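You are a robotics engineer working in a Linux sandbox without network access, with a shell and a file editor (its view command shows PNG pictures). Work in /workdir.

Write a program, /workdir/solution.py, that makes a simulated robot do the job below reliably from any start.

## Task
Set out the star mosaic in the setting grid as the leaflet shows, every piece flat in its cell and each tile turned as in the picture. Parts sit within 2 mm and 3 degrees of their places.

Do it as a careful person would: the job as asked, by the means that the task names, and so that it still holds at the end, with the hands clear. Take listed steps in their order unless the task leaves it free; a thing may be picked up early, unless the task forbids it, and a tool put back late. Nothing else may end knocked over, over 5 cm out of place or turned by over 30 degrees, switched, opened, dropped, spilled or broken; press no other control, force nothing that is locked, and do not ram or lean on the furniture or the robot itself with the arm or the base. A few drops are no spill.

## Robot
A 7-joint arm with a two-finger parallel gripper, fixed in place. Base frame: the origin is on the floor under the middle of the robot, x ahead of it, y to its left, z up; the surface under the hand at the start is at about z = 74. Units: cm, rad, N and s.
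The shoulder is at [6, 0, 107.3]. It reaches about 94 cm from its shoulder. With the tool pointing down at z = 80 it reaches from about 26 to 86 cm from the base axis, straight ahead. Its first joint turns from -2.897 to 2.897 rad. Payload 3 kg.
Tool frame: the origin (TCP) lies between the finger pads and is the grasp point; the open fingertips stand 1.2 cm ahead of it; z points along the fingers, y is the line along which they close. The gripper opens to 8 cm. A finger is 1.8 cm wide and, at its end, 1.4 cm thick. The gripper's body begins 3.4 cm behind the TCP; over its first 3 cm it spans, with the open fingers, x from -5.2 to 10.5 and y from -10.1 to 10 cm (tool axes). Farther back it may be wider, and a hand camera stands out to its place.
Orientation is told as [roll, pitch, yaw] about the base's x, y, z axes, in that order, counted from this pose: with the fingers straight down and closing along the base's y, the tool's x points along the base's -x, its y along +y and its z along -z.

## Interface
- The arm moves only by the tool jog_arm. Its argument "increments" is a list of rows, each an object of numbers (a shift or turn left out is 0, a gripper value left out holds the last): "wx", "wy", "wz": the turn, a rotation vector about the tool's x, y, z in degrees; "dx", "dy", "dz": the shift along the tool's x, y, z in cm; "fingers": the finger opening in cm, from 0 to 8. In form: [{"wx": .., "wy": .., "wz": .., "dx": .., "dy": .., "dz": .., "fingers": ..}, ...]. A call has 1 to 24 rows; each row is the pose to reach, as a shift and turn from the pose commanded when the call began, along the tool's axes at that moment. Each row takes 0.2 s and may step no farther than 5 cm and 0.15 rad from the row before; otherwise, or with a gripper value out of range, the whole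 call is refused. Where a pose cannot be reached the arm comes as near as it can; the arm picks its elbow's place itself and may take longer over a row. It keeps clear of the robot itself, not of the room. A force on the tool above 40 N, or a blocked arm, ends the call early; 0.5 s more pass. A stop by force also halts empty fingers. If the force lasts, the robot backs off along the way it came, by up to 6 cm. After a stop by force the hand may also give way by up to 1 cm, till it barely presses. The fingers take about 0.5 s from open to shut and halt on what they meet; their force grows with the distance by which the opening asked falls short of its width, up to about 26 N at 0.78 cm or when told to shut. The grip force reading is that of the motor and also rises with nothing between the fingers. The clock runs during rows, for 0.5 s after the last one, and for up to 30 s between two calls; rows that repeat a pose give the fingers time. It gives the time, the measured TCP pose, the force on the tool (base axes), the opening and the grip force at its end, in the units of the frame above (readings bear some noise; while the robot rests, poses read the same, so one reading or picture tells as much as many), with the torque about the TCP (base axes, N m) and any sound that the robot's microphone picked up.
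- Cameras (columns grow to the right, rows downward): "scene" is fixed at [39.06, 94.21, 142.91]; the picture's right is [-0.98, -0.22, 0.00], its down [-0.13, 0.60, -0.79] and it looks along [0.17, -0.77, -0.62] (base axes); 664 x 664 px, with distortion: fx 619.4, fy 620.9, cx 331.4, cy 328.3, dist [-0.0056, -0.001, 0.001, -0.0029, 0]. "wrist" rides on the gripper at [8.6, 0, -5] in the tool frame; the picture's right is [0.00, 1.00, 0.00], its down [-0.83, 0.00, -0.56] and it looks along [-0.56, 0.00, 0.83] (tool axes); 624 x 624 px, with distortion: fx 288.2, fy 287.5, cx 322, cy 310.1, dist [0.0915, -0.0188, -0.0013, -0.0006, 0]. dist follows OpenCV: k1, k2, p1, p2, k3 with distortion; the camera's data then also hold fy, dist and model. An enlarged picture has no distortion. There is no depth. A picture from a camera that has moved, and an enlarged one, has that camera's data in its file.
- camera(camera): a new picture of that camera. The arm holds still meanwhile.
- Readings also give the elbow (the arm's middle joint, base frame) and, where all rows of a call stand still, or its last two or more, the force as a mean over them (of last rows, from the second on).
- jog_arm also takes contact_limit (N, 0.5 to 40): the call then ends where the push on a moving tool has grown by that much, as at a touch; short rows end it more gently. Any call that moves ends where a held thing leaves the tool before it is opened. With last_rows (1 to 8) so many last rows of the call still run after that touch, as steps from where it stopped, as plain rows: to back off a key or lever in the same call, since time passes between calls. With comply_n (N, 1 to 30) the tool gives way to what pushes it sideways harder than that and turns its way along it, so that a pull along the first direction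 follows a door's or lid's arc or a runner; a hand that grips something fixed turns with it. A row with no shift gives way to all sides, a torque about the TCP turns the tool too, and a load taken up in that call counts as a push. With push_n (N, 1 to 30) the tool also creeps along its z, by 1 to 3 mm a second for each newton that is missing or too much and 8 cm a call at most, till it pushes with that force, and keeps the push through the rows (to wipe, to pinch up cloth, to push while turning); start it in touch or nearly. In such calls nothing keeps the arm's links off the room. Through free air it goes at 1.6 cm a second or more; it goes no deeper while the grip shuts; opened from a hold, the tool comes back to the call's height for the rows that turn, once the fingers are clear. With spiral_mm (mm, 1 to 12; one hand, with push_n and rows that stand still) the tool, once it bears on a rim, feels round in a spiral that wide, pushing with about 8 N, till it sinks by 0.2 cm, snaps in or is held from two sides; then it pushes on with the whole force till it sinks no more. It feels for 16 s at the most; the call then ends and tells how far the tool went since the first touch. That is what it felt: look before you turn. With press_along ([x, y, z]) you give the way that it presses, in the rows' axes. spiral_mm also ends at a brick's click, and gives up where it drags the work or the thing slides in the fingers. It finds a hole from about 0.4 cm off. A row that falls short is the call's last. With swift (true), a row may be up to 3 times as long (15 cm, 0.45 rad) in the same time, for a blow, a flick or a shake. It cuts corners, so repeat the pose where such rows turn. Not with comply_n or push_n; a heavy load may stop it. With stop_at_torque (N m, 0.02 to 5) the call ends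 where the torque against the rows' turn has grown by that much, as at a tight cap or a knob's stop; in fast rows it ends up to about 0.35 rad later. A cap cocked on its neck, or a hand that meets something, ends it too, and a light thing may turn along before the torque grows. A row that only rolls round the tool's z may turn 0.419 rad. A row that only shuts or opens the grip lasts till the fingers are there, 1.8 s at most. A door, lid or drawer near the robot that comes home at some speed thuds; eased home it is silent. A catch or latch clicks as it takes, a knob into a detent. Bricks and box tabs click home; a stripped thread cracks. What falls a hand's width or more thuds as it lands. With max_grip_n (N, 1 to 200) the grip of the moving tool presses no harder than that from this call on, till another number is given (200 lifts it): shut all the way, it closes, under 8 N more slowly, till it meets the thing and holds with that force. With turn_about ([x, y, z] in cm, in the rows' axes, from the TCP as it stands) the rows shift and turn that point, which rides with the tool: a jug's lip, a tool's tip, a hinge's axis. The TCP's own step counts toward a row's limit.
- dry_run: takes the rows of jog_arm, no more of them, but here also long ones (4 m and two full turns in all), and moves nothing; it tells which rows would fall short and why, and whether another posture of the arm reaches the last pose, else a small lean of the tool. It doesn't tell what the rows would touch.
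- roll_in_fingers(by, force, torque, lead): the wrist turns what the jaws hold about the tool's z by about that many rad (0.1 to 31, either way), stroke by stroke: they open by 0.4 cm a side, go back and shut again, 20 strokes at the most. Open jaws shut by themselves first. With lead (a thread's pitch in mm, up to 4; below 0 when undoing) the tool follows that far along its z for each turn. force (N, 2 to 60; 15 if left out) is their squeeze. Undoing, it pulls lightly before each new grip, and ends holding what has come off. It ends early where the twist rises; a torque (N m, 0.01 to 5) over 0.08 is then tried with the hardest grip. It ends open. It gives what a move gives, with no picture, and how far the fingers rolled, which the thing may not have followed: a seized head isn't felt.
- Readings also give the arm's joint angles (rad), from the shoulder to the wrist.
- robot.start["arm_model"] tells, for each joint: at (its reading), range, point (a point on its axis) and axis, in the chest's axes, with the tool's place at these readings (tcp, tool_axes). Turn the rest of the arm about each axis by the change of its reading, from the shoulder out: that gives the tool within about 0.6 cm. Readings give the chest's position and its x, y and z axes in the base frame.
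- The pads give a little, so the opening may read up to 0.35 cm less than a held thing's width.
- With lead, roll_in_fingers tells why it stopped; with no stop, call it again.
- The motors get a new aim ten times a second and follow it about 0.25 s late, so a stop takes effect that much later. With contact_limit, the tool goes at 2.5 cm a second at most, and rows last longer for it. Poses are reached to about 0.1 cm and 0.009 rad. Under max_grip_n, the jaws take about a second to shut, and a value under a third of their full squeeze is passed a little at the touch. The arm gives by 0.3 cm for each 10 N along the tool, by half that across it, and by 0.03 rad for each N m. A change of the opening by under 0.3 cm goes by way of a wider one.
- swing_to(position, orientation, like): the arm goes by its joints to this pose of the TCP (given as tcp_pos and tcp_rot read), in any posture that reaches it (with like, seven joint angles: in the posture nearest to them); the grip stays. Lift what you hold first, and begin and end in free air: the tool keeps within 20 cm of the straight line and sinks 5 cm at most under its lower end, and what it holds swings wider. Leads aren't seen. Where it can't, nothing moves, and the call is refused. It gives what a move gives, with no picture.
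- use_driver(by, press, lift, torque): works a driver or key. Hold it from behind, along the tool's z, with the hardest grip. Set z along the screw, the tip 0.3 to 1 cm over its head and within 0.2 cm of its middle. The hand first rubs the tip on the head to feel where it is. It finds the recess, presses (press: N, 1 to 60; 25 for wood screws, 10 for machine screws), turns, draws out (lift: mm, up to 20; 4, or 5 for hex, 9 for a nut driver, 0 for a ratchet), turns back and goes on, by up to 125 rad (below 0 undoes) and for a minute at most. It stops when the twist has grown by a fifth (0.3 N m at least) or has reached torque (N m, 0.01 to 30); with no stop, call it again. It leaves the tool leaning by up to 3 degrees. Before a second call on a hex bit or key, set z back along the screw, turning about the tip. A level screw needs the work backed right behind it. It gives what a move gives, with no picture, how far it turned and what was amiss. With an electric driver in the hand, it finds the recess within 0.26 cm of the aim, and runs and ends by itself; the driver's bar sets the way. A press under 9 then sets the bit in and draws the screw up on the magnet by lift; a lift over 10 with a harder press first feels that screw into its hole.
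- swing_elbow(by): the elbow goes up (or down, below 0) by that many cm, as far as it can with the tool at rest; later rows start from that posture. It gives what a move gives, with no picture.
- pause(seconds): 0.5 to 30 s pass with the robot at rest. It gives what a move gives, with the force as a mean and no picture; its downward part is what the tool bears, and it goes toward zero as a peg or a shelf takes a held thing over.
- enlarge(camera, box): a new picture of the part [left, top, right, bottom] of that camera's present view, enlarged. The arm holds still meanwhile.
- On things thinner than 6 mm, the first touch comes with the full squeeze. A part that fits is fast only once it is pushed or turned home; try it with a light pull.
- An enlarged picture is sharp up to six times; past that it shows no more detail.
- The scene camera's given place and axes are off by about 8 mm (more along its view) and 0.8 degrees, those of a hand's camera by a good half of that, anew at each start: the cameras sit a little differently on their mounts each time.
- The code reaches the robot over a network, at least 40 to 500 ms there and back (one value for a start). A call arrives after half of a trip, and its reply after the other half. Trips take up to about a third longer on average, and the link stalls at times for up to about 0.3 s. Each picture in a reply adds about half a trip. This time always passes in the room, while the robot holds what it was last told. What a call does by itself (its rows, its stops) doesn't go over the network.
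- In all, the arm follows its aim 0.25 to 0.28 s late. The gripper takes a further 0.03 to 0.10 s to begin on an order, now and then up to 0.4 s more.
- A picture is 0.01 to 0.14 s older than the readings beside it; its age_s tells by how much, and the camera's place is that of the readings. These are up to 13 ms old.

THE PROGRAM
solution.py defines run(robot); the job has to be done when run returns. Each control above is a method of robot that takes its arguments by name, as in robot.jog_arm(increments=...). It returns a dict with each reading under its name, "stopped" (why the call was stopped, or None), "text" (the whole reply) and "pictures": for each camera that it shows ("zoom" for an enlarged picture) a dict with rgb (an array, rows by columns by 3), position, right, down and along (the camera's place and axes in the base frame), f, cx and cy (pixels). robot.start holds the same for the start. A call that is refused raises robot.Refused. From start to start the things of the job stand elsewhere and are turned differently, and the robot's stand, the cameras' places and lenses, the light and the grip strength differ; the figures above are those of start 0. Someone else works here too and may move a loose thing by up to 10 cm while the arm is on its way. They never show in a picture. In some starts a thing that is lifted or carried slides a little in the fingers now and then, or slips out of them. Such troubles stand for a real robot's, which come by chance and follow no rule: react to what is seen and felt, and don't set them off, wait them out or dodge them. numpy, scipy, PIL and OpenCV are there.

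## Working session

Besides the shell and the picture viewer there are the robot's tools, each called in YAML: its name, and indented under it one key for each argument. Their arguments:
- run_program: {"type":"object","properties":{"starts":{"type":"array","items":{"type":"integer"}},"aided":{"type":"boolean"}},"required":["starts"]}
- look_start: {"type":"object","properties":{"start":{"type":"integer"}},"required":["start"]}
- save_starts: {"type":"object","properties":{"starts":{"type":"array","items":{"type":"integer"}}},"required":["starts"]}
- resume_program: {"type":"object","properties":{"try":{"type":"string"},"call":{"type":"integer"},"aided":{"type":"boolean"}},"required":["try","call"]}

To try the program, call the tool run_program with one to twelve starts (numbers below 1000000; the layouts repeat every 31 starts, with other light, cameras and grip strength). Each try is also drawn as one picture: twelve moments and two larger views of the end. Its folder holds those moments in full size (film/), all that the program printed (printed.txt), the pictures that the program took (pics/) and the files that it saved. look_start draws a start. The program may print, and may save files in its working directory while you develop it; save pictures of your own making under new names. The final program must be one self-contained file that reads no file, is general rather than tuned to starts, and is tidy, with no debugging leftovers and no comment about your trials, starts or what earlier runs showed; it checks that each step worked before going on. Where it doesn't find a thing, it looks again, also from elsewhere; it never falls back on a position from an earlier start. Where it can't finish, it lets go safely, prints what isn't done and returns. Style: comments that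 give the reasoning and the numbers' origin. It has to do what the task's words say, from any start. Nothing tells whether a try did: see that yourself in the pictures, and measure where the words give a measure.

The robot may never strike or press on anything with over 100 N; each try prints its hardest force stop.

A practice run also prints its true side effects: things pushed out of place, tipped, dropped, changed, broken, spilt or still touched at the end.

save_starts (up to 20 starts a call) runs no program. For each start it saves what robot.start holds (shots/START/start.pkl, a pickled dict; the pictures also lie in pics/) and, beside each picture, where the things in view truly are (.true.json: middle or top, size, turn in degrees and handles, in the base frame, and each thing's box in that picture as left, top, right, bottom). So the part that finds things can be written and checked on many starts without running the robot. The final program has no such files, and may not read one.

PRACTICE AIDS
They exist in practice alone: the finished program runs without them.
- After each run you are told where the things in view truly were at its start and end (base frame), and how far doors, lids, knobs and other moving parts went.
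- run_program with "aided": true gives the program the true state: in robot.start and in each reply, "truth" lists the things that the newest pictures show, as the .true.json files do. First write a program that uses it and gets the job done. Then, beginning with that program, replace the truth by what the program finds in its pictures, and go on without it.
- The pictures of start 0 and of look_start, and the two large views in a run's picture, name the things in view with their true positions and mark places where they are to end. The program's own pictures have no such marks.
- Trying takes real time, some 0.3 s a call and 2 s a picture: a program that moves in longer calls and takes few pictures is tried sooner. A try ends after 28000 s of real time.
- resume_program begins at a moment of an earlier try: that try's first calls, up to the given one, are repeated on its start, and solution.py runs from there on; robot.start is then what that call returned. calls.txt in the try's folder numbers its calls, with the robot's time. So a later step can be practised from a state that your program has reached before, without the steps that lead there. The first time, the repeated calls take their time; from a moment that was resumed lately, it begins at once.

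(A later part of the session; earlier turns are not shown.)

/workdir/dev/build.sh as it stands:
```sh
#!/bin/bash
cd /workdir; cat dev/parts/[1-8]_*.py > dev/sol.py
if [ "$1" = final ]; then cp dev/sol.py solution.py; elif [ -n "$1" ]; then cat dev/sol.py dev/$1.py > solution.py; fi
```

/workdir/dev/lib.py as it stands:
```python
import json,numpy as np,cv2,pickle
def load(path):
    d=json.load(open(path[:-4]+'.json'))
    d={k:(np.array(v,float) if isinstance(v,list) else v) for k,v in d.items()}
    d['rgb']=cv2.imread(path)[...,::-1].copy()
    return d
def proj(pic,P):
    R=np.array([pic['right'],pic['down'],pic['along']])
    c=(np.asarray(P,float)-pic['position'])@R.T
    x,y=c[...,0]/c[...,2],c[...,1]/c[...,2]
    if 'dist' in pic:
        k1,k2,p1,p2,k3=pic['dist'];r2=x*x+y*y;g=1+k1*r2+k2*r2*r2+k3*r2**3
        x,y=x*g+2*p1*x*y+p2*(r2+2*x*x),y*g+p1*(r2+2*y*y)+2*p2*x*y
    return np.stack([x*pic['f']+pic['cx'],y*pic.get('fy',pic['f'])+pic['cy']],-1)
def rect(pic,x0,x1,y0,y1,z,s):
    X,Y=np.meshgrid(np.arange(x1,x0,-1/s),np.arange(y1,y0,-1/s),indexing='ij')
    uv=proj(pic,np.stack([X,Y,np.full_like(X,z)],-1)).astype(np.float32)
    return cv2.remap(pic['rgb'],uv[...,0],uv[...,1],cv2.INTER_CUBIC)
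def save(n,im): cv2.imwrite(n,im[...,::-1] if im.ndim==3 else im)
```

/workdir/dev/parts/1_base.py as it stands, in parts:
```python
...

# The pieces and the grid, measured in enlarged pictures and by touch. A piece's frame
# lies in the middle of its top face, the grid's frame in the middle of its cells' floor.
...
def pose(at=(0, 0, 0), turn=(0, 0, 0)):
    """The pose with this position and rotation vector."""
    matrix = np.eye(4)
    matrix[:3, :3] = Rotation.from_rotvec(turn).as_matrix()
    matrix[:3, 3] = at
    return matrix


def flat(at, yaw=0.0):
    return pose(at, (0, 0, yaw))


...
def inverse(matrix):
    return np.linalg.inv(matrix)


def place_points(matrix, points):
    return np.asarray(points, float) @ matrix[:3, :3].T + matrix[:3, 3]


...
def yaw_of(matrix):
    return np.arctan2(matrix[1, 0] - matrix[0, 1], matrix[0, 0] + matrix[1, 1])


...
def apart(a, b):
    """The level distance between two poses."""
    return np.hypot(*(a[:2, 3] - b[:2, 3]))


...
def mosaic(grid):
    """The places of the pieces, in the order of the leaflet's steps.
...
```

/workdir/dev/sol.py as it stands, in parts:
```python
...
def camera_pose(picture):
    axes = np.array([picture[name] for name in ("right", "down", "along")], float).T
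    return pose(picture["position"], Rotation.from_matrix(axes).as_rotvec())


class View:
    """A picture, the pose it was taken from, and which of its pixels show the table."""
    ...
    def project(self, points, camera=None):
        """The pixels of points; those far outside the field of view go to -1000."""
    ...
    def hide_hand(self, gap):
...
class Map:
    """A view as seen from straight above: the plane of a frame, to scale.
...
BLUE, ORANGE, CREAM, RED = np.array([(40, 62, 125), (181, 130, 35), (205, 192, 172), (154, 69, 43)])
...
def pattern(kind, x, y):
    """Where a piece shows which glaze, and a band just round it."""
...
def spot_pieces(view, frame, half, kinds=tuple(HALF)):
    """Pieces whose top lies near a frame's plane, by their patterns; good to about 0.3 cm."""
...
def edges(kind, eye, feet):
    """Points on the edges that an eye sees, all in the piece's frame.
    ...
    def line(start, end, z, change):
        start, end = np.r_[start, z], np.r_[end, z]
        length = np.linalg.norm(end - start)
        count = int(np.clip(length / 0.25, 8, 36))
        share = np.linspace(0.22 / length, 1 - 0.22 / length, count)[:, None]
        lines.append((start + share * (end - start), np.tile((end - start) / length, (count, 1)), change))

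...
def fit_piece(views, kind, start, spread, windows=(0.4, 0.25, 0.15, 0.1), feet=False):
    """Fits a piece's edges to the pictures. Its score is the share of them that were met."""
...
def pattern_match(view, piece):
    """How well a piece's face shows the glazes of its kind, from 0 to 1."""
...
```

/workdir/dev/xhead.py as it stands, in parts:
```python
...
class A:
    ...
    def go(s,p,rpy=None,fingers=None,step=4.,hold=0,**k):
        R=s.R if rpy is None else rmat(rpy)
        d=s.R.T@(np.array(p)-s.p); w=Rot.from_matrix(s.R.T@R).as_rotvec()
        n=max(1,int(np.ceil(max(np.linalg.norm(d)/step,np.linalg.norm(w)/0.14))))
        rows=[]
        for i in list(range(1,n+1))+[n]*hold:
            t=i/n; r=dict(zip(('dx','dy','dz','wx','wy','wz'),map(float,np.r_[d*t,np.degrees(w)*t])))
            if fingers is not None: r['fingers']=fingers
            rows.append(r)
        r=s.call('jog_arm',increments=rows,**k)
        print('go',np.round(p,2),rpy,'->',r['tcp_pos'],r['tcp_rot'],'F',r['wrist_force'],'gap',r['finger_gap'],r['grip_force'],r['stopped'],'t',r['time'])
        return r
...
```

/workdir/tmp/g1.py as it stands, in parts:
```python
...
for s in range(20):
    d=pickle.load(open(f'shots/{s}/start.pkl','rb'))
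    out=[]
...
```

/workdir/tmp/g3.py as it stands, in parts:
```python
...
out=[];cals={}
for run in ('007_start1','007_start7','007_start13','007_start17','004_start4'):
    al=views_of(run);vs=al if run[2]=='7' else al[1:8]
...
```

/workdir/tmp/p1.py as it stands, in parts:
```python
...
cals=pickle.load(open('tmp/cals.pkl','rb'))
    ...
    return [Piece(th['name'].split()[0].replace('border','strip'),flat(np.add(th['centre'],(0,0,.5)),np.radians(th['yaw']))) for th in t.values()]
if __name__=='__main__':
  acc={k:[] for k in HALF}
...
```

View /workdir/tmp/a.png

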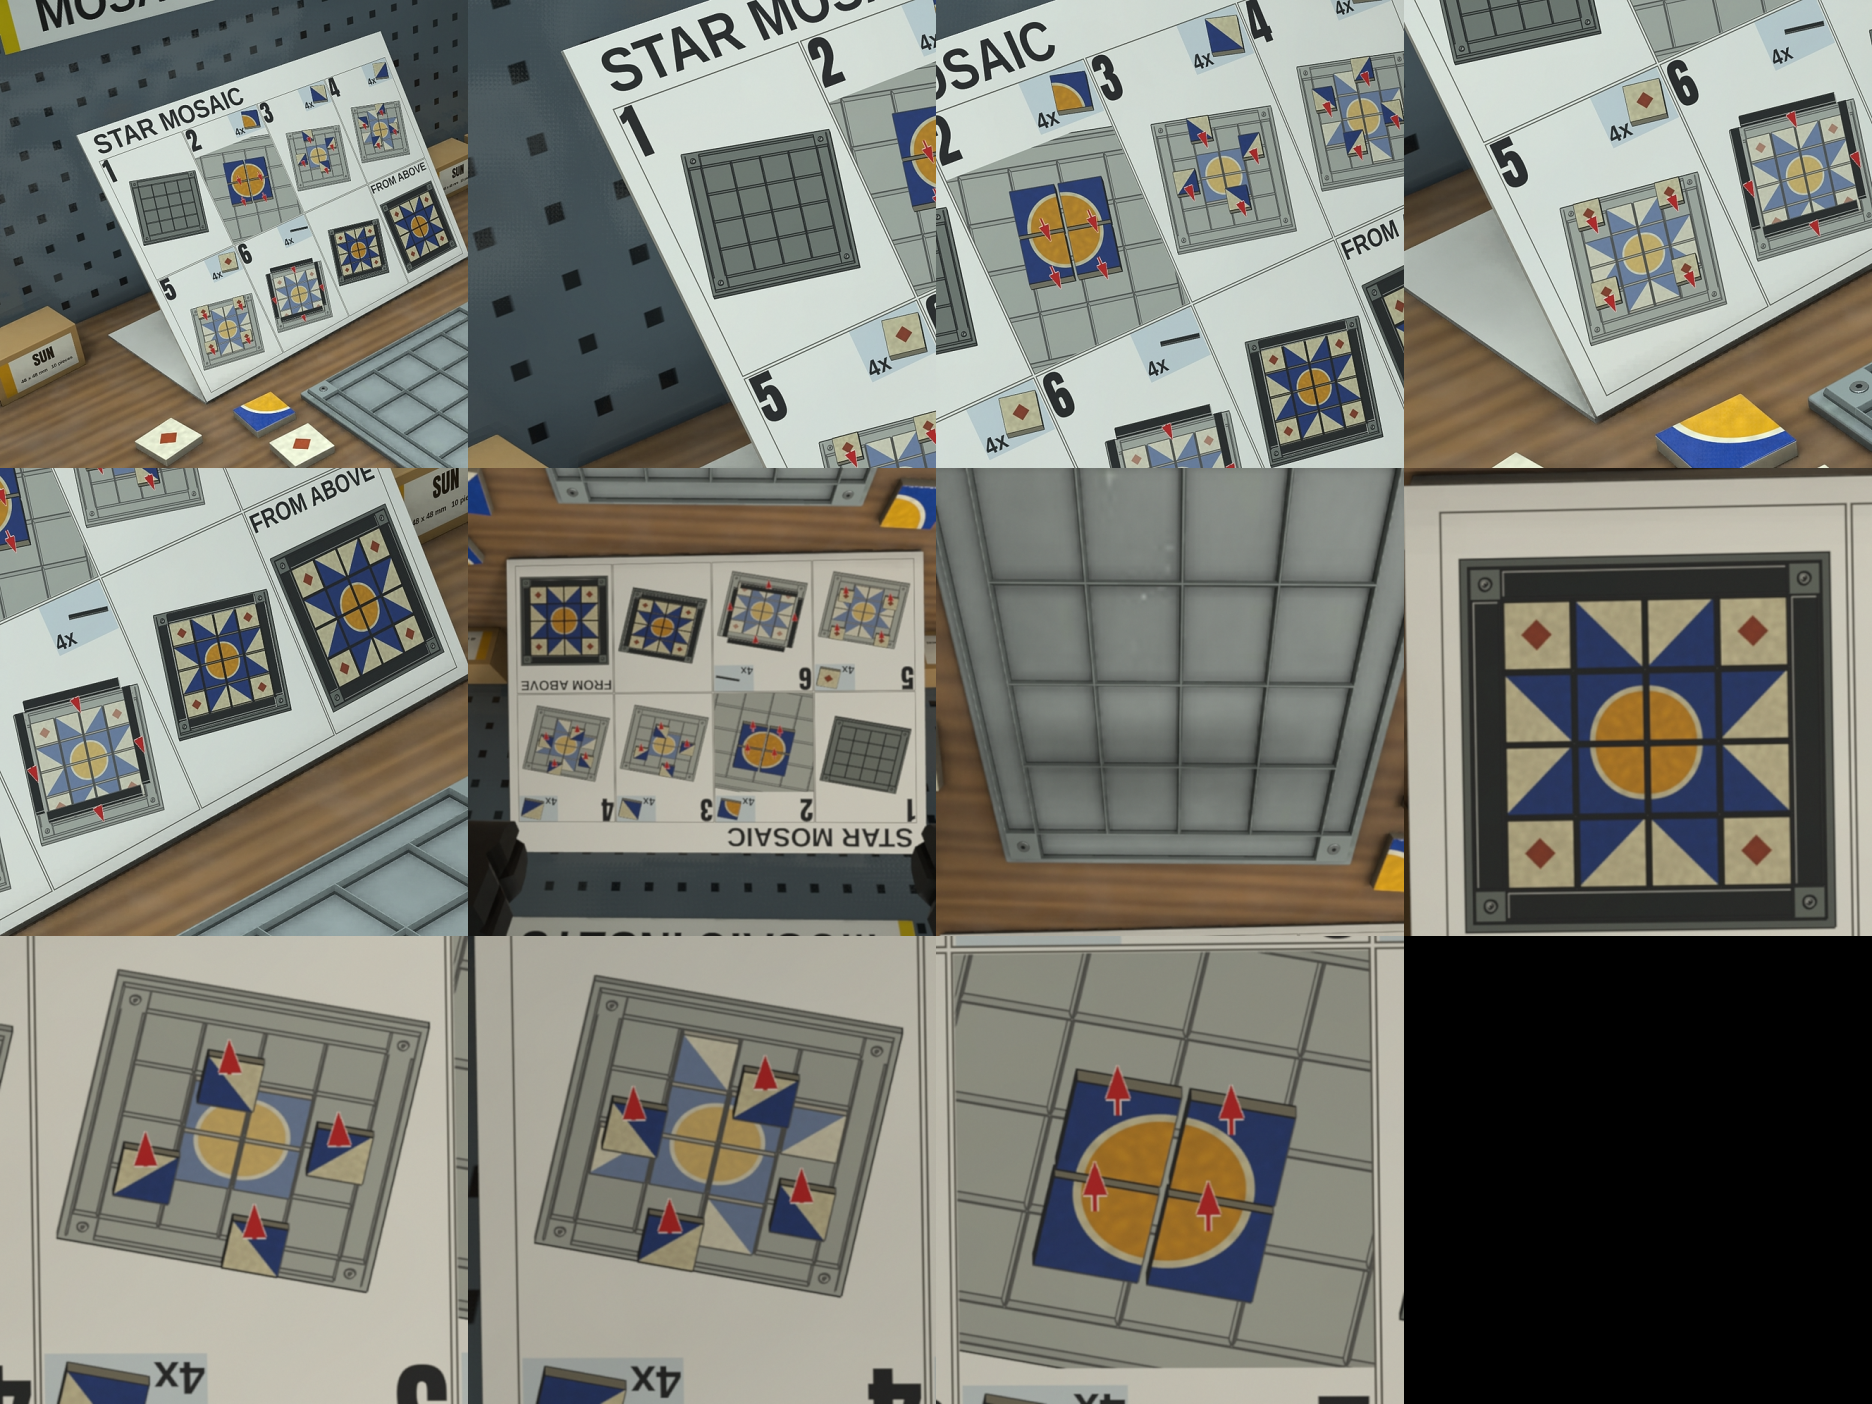

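```bash
cd /workdir; dev/build.sh; cat > tmp/d1.py <<'E'
import sys,json;sys.path.insert(0,'tmp')
from g2 import *
im=np.zeros((520,520,3),np.uint8)+60
i,j=np.indices((520,520));P=np.stack([(260-i)/20,(260-j)/20,0*i+1.],-1)
col=dict(blue=BLUE,orange=ORANGE,cream=CREAM,red=RED,black=np.zeros(3))
for n,s in enumerate(mosaic(np.eye(4))):
    x,y,_=np.moveaxis(place_points(inverse(s.pose),P),-1,0)
    for k,m in pattern(s.kind,x,y)[0].items(): im[m>.5]=col[k]
    cv2.putText(im,str(n),(int(250-s.pose[1,3]*20),int(265-s.pose[0,3]*20)),0,.7,(0,255,0),2)
ims=[cv2.resize(im,(470,330))]
for s in range(20):
    if s==9: continue
    d=pickle.load(open(f'shots/{s}/start.pkl','rb'));v=View(d['pictures']['scene'])
    fr=pose((88,11,74),(0,-np.radians(60),0))@pose((15,0,0))
    m=Map(v,fr,(18,26),9);ims.append(cv2.resize(m.rgb[::-1,::-1].astype(np.uint8),(470,330)))
lib.save('tmp/a.png',np.vstack([np.hstack(ims[k:k+4]) for k in range(0,20,4)]))
E
python3 tmp/d1.py
```

```text
(no output)
```

View /workdir/tmp/a.png

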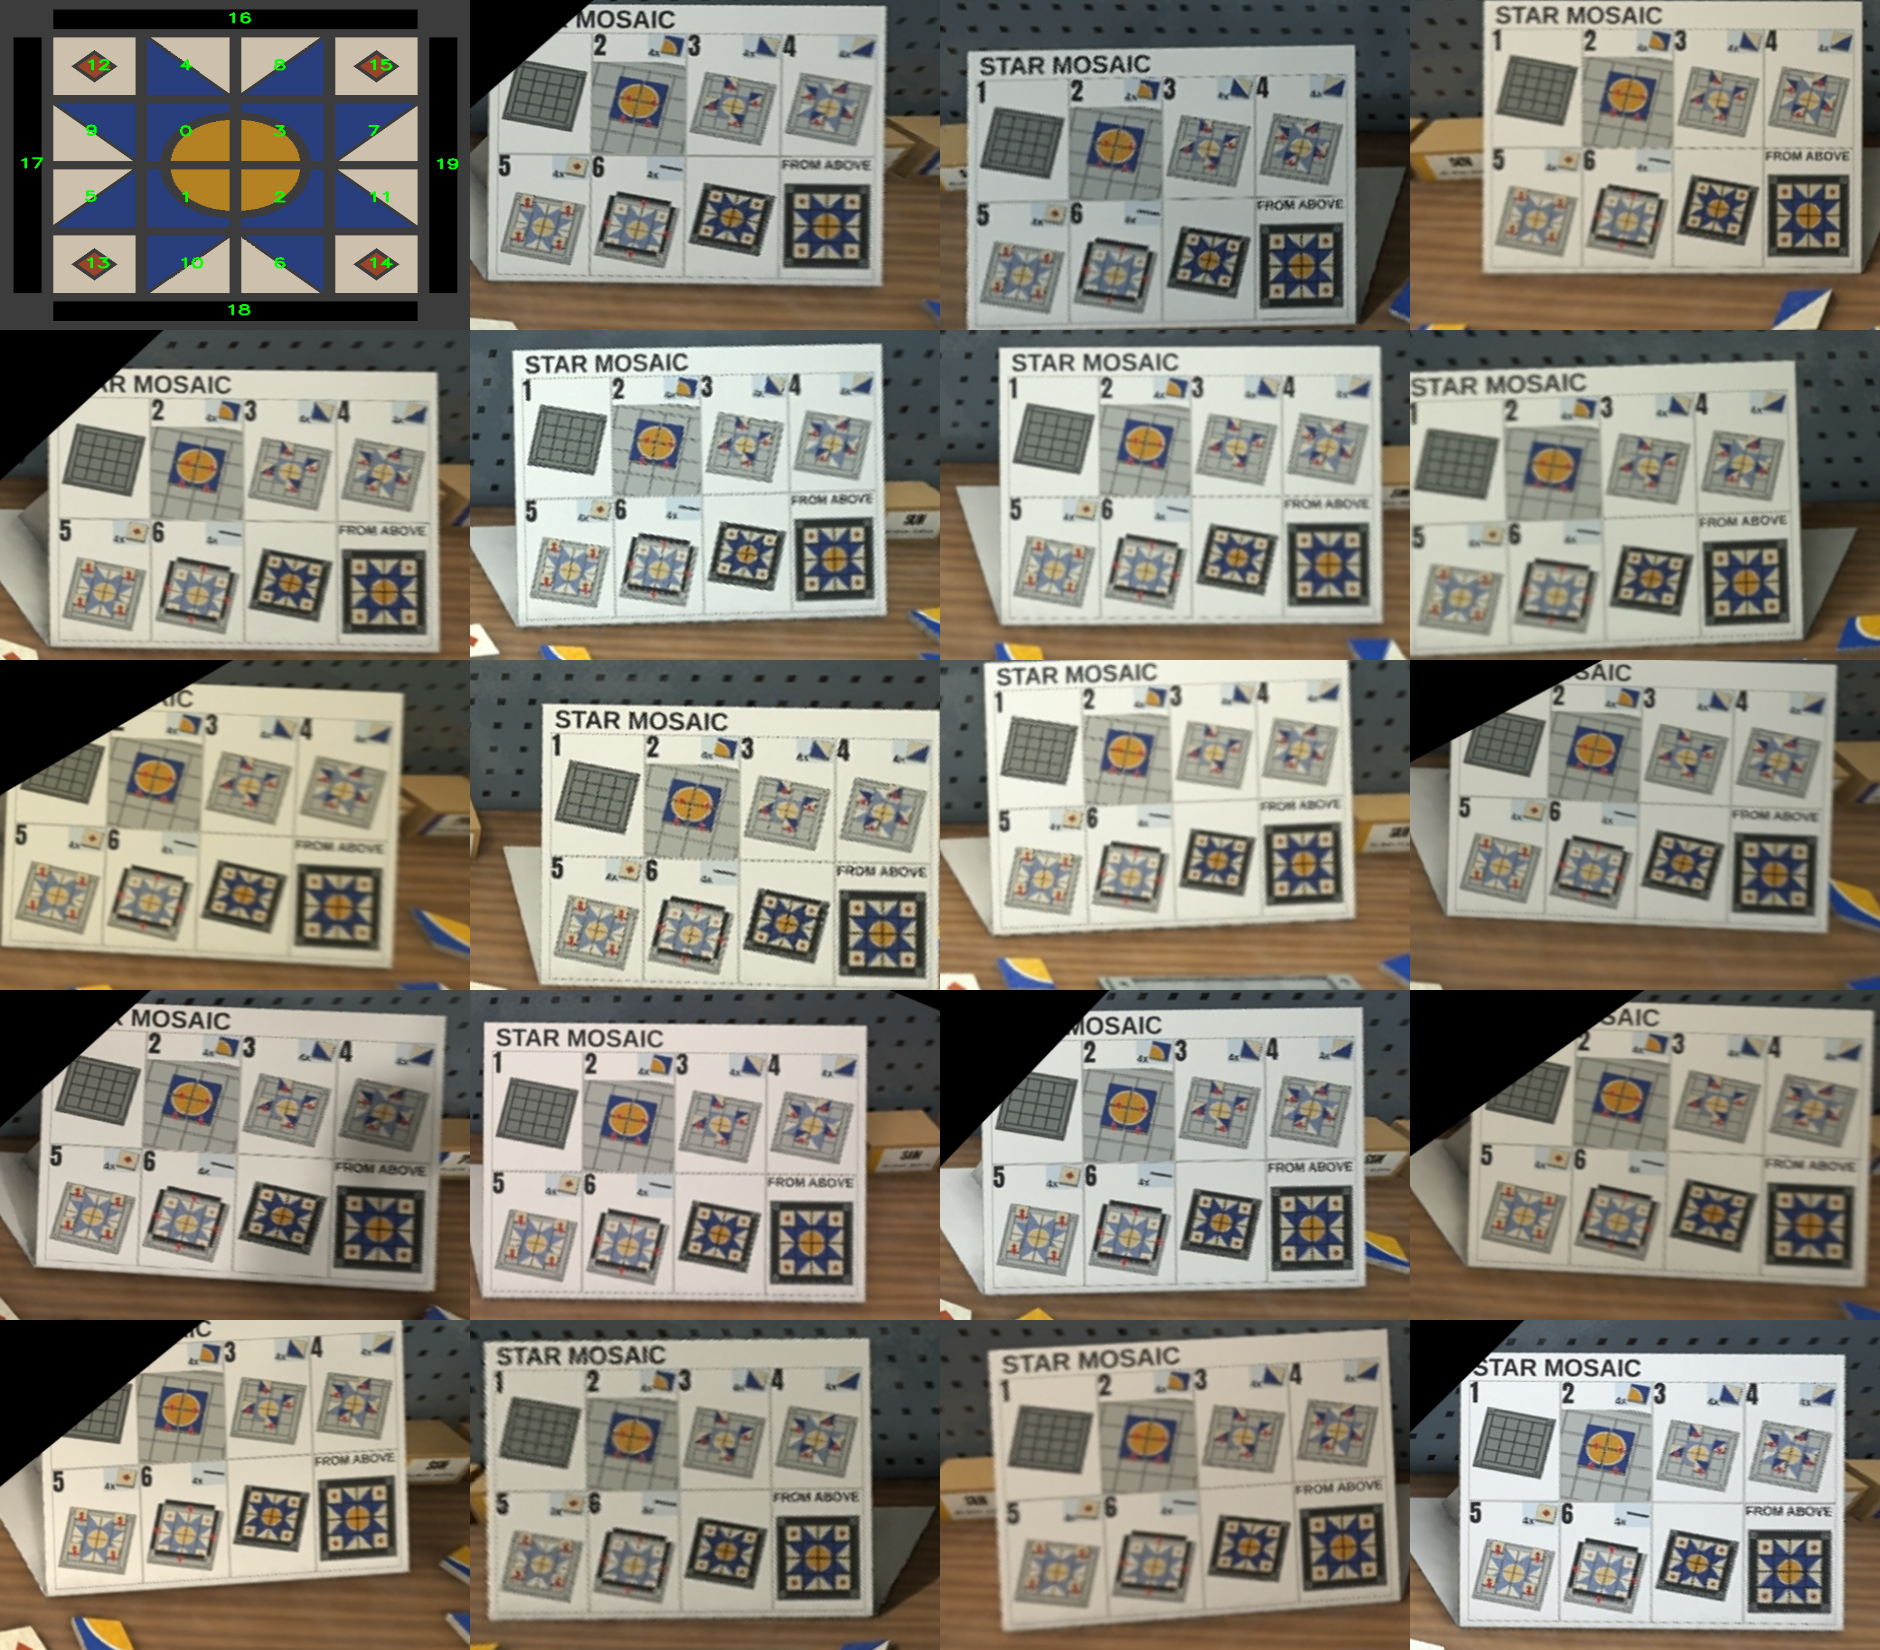

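```bash
cd /workdir; cat > tmp/h1.py <<'E'
import sys,json;sys.path.insert(0,'tmp')
from p1 import *
m,g,white=cals['004_start4']
print(m[:3,3],g[:3,3],np.degrees(yaw_of(g)),white)
log=pickle.load(open('runs/006_start4/log.pkl','rb'))
fs=sorted(glob.glob('runs/006_start4/pics/*.png'))[2:]
k=0;V={}
for name,a,r,pics in log:
    if 'tcp_pos' in r: last=r
    if name in('camera','enlarge'):
        f=fs[k];k+=1
        if 'scene' in f: continue
        p=lib.load(f)
        if name=='camera': stated=camera_pose(p)
        v=View(p,tool=stated@inverse(M));v.camera=v.stated@inverse(stated)@stated@m@inverse(stated)@stated
        v.camera=stated@m@inverse(stated)@v.stated
        v.rgb*=130/white;v.hide_hand(last['finger_gap']);V[f.split('/')[-1][:3]]=v
def show(v,q):
    im=np.clip(v.rgb,0,255).astype(np.uint8).copy();im[v.clear==0]//=2
    pts=edges(q.kind,(inverse(q.pose)@v.camera)[:3,3],True)[0]
    for p in v.project(place_points(q.pose,pts)): cv2.circle(im,(int(p[0]*8),int(p[1]*8)),8,(0,255,0),-1,16,3)
    return im
def desc(P): return '%s tilt %s yaw %.2f'%(P[:3,3],np.degrees(P[2,:2]).round(2),np.degrees(yaw_of(P)))
if __name__=='__main__':
  ims=[]
  for hov,hand,zoom,seat in (('003','010','011','017'),('019','026','027','033'),('035','042','043','049'),('052','058','059','065'),('068','074','075','081'),('084','090',None,'096')):
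    v=V[hov];t=v.tool
    ps=spot_pieces(v,flat((*t[:2,3],75)),12)
    p=min(ps,key=lambda p:apart(p.pose,t))
    q=fit_piece([v],p.kind,p.pose,LYING,feet=p.kind=='strip');q2=fit_piece([v],p.kind,q.pose,FREE,feet=True)
    print(p.kind,'%.2f %.2f'%(p.score,q.score),desc(q.pose),'| free %.2f'%q2.score,desc(q2.pose))
    ims.append(show(v,q))
    T0=flat((*t[:2,3],75.87),yaw_of(t@DOWN))@DOWN
    held=inverse(T0)@q.pose
    for kk in (hand,zoom):
        if kk is None: continue
        v=V[kk]
        for feet in (False,True):
            h=fit_piece([v],p.kind,v.tool@held,FREE,feet=feet)
            print('   hand',kk,feet,'%.2f'%h.score,desc(DOWN@inverse(v.tool)@h.pose),' pred',desc(DOWN@held), 'pm %.2f'%pattern_match(v,h))
        if kk==hand: ims.append(show(v,h))
    v=V[seat];s=h.pose.copy();s=flat((*s[:2,3],75.8),yaw_of(s))
    for sp in (LYING,FREE):
        f=fit_piece([v],p.kind,s,sp);print('   seat %.2f'%f.score,desc(inverse(g)@f.pose),'pm %.2f'%pattern_match(v,f))
    ims.append(show(v,f))
  ims=[cv2.resize(i,(500,500),interpolation=cv2.INTER_AREA) for i in ims]
  lib.save('tmp/a.png',np.vstack([np.hstack(ims[k:k+3]) for k in (0,6,15)]))
E
python3 tmp/h1.py
```

```text
[-0.24  -0.489  0.836] [68.237 10.009 74.8  ] -0.2463621420200777 [120.369 126.141 120.87 ]
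sun 0.98 0.98 [ 63.936 -10.918  75.   ] tilt [-0.  0.] yaw 167.09 | free 0.85 [ 64.003 -10.941  74.947] tilt [-0.06 -0.52] yaw 166.88
   hand 010 False 0.93 [ 0.022  0.067 -0.839] tilt [-0.24  0.08] yaw -179.26  pred [-0.008 -0.031 -0.87 ] tilt [-0.  0.] yaw -179.93 pm 0.43
   hand 010 True 0.91 [ 0.259  0.059 -0.961] tilt [-0.44  0.31] yaw 179.29  pred [-0.008 -0.031 -0.87 ] tilt [-0.  0.] yaw -179.93 pm 0.43
   hand 011 False 0.93 [ 0.155  0.073 -0.918] tilt [-0.71  1.09] yaw 179.33  pred [-0.008 -0.031 -0.87 ] tilt [-0.  0.] yaw -179.93 pm 0.44
   hand 011 True 0.93 [ 0.27   0.052 -0.959] tilt [-1.08  0.01] yaw 179.27  pred [-0.008 -0.031 -0.87 ] tilt [-0.  0.] yaw -179.93 pm 0.43
   seat 0.91 [-2.613 -2.548  1.   ] tilt [0. 0.] yaw -179.29 pm 0.98
   seat 0.94 [-2.575 -2.548  0.945] tilt [0.14 1.28] yaw 179.91 pm 0.99
point 0.97 0.83 [46.811  1.566 75.   ] tilt [-0. -0.] yaw -15.98 | free 0.81 [46.845  1.554 74.942] tilt [-0.29 -1.14] yaw -16.29
   hand 026 False 0.31 [-0.139  0.158 -1.136] tilt [-1.66 -0.55] yaw -0.46  pred [-0.036 -0.04  -0.87 ] tilt [-0. -0.] yaw -0.03 pm 0.00
   hand 026 True 0.36 [-0.006  0.112 -1.314] tilt [-2.75 -1.82] yaw -0.75  pred [-0.036 -0.04  -0.87 ] tilt [-0. -0.] yaw -0.03 pm 0.00
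   hand 027 False 0.35 [ 0.106  0.044 -1.496] tilt [-5.28 -1.88] yaw -2.01  pred [-0.036 -0.04  -0.87 ] tilt [-0. -0.] yaw -0.03 pm 0.00
   hand 027 True 0.26 [ 0.001  0.105 -1.347] tilt [-3.53 -2.21] yaw -1.36  pred [-0.036 -0.04  -0.87 ] tilt [-0. -0.] yaw -0.03 pm 0.00
   seat 0.51 [-3.045  2.601  1.   ] tilt [ 0. -0.] yaw -0.18 pm 0.00
   seat 0.68 [-3.191  2.545  1.18 ] tilt [-1.07  0.34] yaw 0.15 pm 0.00
diamond 0.99 1.00 [48.696 20.833 75.   ] tilt [ 0. -0.] yaw -0.54 | free 0.89 [48.713 20.835 74.983] tilt [ 0.16 -0.01] yaw -0.52
   hand 042 False 0.76 [ 0.166  0.033 -0.782] tilt [ 0.25 -0.18] yaw -0.65  pred [-0.035  0.074 -0.87 ] tilt [ 0. -0.] yaw -0.65 pm 0.32
   hand 042 True 0.73 [ 0.342  0.03  -0.877] tilt [0.69 0.18] yaw -0.09  pred [-0.035  0.074 -0.87 ] tilt [ 0. -0.] yaw -0.65 pm 0.33
   hand 043 False 0.73 [ 0.219  0.035 -0.789] tilt [ 0.15 -0.1 ] yaw -0.58  pred [-0.035  0.074 -0.87 ] tilt [ 0. -0.] yaw -0.65 pm 0.35
   hand 043 True 0.75 [ 0.315  0.02  -0.835] tilt [0.27 0.19] yaw 0.11  pred [-0.035  0.074 -0.87 ] tilt [ 0. -0.] yaw -0.65 pm 0.36
   seat 0.96 [ 2.579 -2.655  1.   ] tilt [-0.  0.] yaw 90.19 pm 0.24
   seat 0.90 [ 2.576 -2.592  0.919] tilt [0.28 0.24] yaw 90.32 pm 0.24
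sun 0.98 0.88 [46.084 36.298 75.   ] tilt [0. 0.] yaw -151.52 | free 0.91 [46.128 36.317 74.932] tilt [0.05 1.26] yaw -152.38
   hand 058 False 0.97 [ 0.087  0.078 -0.827] tilt [-0.22  0.28] yaw -179.36  pred [ 0.018  0.052 -0.87 ] tilt [0. 0.] yaw -179.79 pm 0.42
   hand 058 True 0.89 [ 0.32   0.062 -0.941] tilt [-0.19  0.19] yaw 179.40  pred [ 0.018  0.052 -0.87 ] tilt [0. 0.] yaw -179.79 pm 0.42
   hand 059 False 0.94 [ 0.173  0.065 -0.846] tilt [-0.21  0.21] yaw 179.90  pred [ 0.018  0.052 -0.87 ] tilt [0. 0.] yaw -179.79 pm 0.43
   hand 059 True 0.97 [ 0.263  0.044 -0.872] tilt [ 0.28 -0.03] yaw 179.80  pred [ 0.018  0.052 -0.87 ] tilt [0. 0.] yaw -179.79 pm 0.43
   seat 0.88 [2.532 2.631 1.   ] tilt [0. 0.] yaw -179.43 pm 0.99
   seat 0.93 [2.481 2.639 1.041] tilt [1.16 0.34] yaw -179.65 pm 0.99
point 0.89 0.94 [62.063 39.275 75.   ] tilt [0. 0.] yaw -95.17 | free 0.94 [62.076 39.382 74.89 ] tilt [-0.1  -0.81] yaw -94.75
   hand 074 False 0.94 [ 0.008  0.052 -0.861] tilt [-0.45  0.03] yaw -179.98  pred [-0.003  0.008 -0.87 ] tilt [0. 0.] yaw 179.91 pm 0.77
   hand 074 True 0.90 [ 0.085  0.056 -0.905] tilt [-0.67  0.12] yaw 179.80  pred [-0.003  0.008 -0.87 ] tilt [0. 0.] yaw 179.91 pm 0.77
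   hand 075 False 0.83 [-0.022  0.092 -0.835] tilt [-0.37  0.35] yaw 179.66  pred [-0.003  0.008 -0.87 ] tilt [0. 0.] yaw 179.91 pm 0.78
   hand 075 True 0.92 [ 0.124  0.091 -0.918] tilt [-0.82  0.45] yaw 179.26  pred [-0.003  0.008 -0.87 ] tilt [0. 0.] yaw 179.91 pm 0.78
   seat 0.96 [-7.77   2.593  1.   ] tilt [0. 0.] yaw -89.77 pm 0.78
   seat 1.00 [-7.78   2.653  0.919] tilt [ 0.2  -0.27] yaw -89.56 pm 0.78
strip 0.94 0.59 [66.665 45.666 75.   ] tilt [-0.  0.] yaw 172.76 | free 0.89 [66.888 45.673 74.562] tilt [-1.85  0.39] yaw 172.86
   hand 090 False 0.86 [ 0.934  0.018 -0.947] tilt [-0.57 -0.81] yaw 179.86  pred [ 0.884  0.009 -0.87 ] tilt [-0.  0.] yaw 179.87 pm 0.64
   hand 090 True 0.86 [ 0.934  0.018 -0.947] tilt [-0.57 -0.81] yaw 179.86  pred [ 0.884  0.009 -0.87 ] tilt [-0.  0.] yaw 179.87 pm 0.64
   seat 0.98 [-11.429  -0.182   1.   ] tilt [-0. -0.] yaw -89.85 pm 0.64
   seat 0.95 [-11.428  -0.183   0.997] tilt [-0.03 -0.63] yaw -89.82 pm 0.64
```

View /workdir/tmp/a.png

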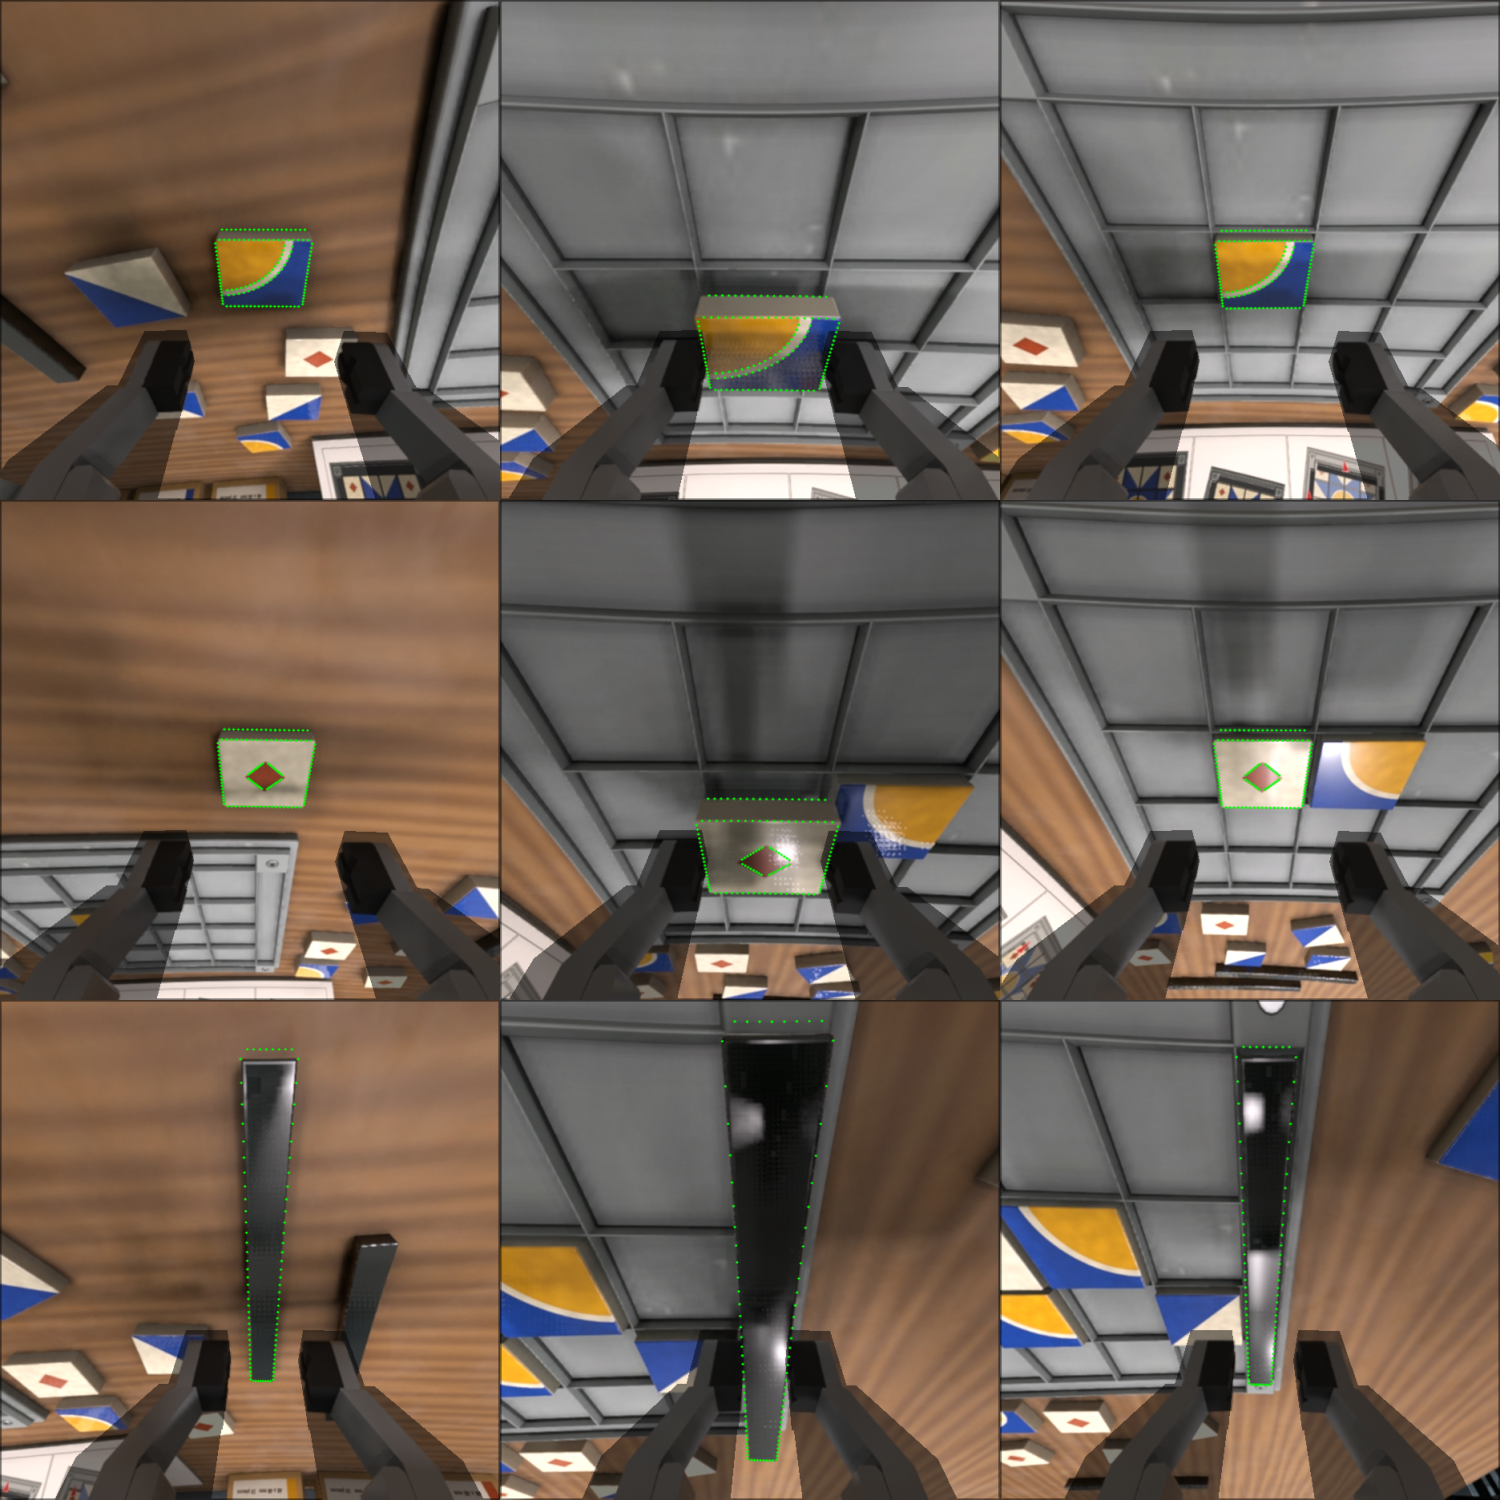

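```bash
cd /workdir; python3 - <<'E'
import json
for th in json.load(open('shots/4/pics/000_scene.true.json'))['things']: print(th)
E
cat > tmp/h2.py <<'E'
import sys,json;sys.path.insert(0,'tmp')
from h1 import *
a=Map(V['084'],flat((66.8,45.6,75),np.radians(-7)),(12,2.5),50).rgb
b=Map(V['096'],flat((68.23-11.5,10.02,75.8),np.pi/2),(12,2.5),50).rgb
ims=[]
for im in (a,b):
    im=np.clip(im*1.3,0,255).astype(np.uint8).copy()
    for r in (600-510,600+510): cv2.line(im,(0,r),(30,r),(0,255,0))
    for c in (125-45,125+45): cv2.line(im,(c,0),(c,50),(0,255,0));cv2.line(im,(c,1150),(c,1200),(0,255,0))
    ims.append(im)
z=cv2.resize(cv2.imread('runs/006_start4/pics/059_zoom.png')[...,::-1],(1201,1201),interpolation=cv2.INTER_CUBIC)
lib.save('tmp/a.png',np.hstack(ims+[z]))
E
python3 tmp/h2.py
```

```text
{'name': 'sun mosaic tile', 'centre': [46.1, 36.3, 74.5], 'size': [4.8, 4.8, 1.0], 'yaw': 28.0, 'tilt': 0, 'foot_top_z': [74.0, 75.0], 'box': [293, 462, 335, 499]}
{'name': 'point mosaic tile', 'centre': [51.7, -20.6, 74.5], 'size': [4.8, 4.8, 1.0], 'yaw': 95.0, 'tilt': 0, 'foot_top_z': [74.0, 75.0], 'box': [480, 292, 513, 314]}
{'name': 'point mosaic tile', 'centre': [64.3, 31.2, 74.5], 'size': [4.8, 4.8, 1.0], 'yaw': 112.0, 'tilt': 0, 'foot_top_z': [74.0, 75.0], 'box': [240, 384, 280, 415]}
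{'name': 'diamond mosaic tile', 'centre': [84.8, 37.6, 74.5], 'size': [4.8, 4.8, 1.0], 'yaw': -82.0, 'tilt': 0, 'foot_top_z': [74.0, 75.0], 'box': [138, 346, 177, 374]}
{'name': 'border strip', 'centre': [74.4, 51.1, 74.5], 'size': [20.4, 1.8, 1.0], 'yaw': -3.0, 'tilt': 0, 'foot_top_z': [74.0, 75.0], 'box': [84, 392, 158, 474]}
{'name': 'sun mosaic tile', 'centre': [63.9, -11.0, 74.5], 'size': [4.8, 4.8, 1.0], 'yaw': -13.0, 'tilt': 0, 'foot_top_z': [74.0, 75.0], 'box': [403, 287, 436, 309]}
{'name': 'point mosaic tile', 'centre': [62.1, 39.3, 74.5], 'size': [4.8, 4.8, 1.0], 'yaw': 85.0, 'tilt': 0, 'foot_top_z': [74.0, 75.0], 'box': [207, 415, 251, 451]}
{'name': 'point mosaic tile', 'centre': [46.8, 1.5, 74.5], 'size': [4.8, 4.8, 1.0], 'yaw': 164.0, 'tilt': 0, 'foot_top_z': [74.0, 75.0], 'box': [434, 351, 472, 379]}
{'name': 'diamond mosaic tile', 'centre': [48.7, 20.8, 74.5], 'size': [4.8, 4.8, 1.0], 'yaw': 0.0, 'tilt': 0, 'foot_top_z': [74.0, 75.0], 'box': [352, 399, 394, 433]}
{'name': 'border strip', 'centre': [66.8, 45.6, 74.5], 'size': [20.4, 1.8, 1.0], 'yaw': -7.0, 'tilt': 0, 'foot_top_z': [74.0, 75.0], 'box': [143, 397, 215, 486]}
{'name': 'sun mosaic tile', 'centre': [81.5, 28.1, 74.5], 'size': [4.8, 4.8, 1.0], 'yaw': 86.0, 'tilt': 0, 'foot_top_z': [74.0, 75.0], 'box': [194, 331, 231, 358]}
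{'name': 'point mosaic tile', 'centre': [80.1, -11.6, 74.5], 'size': [4.8, 4.8, 1.0], 'yaw': 171.0, 'tilt': 0, 'foot_top_z': [74.0, 75.0], 'box': [348, 256, 379, 276]}
{'name': 'point mosaic tile', 'centre': [63.7, -18.7, 74.5], 'size': [4.8, 4.8, 1.0], 'yaw': 90.0, 'tilt': 0, 'foot_top_z': [74.0, 75.0], 'box': [427, 273, 459, 293]}
{'name': 'diamond mosaic tile', 'centre': [72.6, -8.7, 74.5], 'size': [4.8, 4.8, 1.0], 'yaw': -100.0, 'tilt': 0, 'foot_top_z': [74.0, 75.0], 'box': [365, 274, 397, 296]}
{'name': 'border strip', 'centre': [61.0, -27.5, 74.5], 'size': [20.4, 1.8, 1.0], 'yaw': -3.0, 'tilt': 0, 'foot_top_z': [74.0, 75.0], 'box': [438, 251, 520, 295]}
{'name': 'sun mosaic tile', 'centre': [87.5, -15.8, 74.5], 'size': [4.8, 4.8, 1.0], 'yaw': 98.0, 'tilt': 0, 'foot_top_z': [74.0, 75.0], 'box': [338, 238, 366, 256]}
[-0.24  -0.489  0.836] [68.237 10.009 74.8  ] -0.2463621420200777 [120.369 126.141 120.87 ]
```

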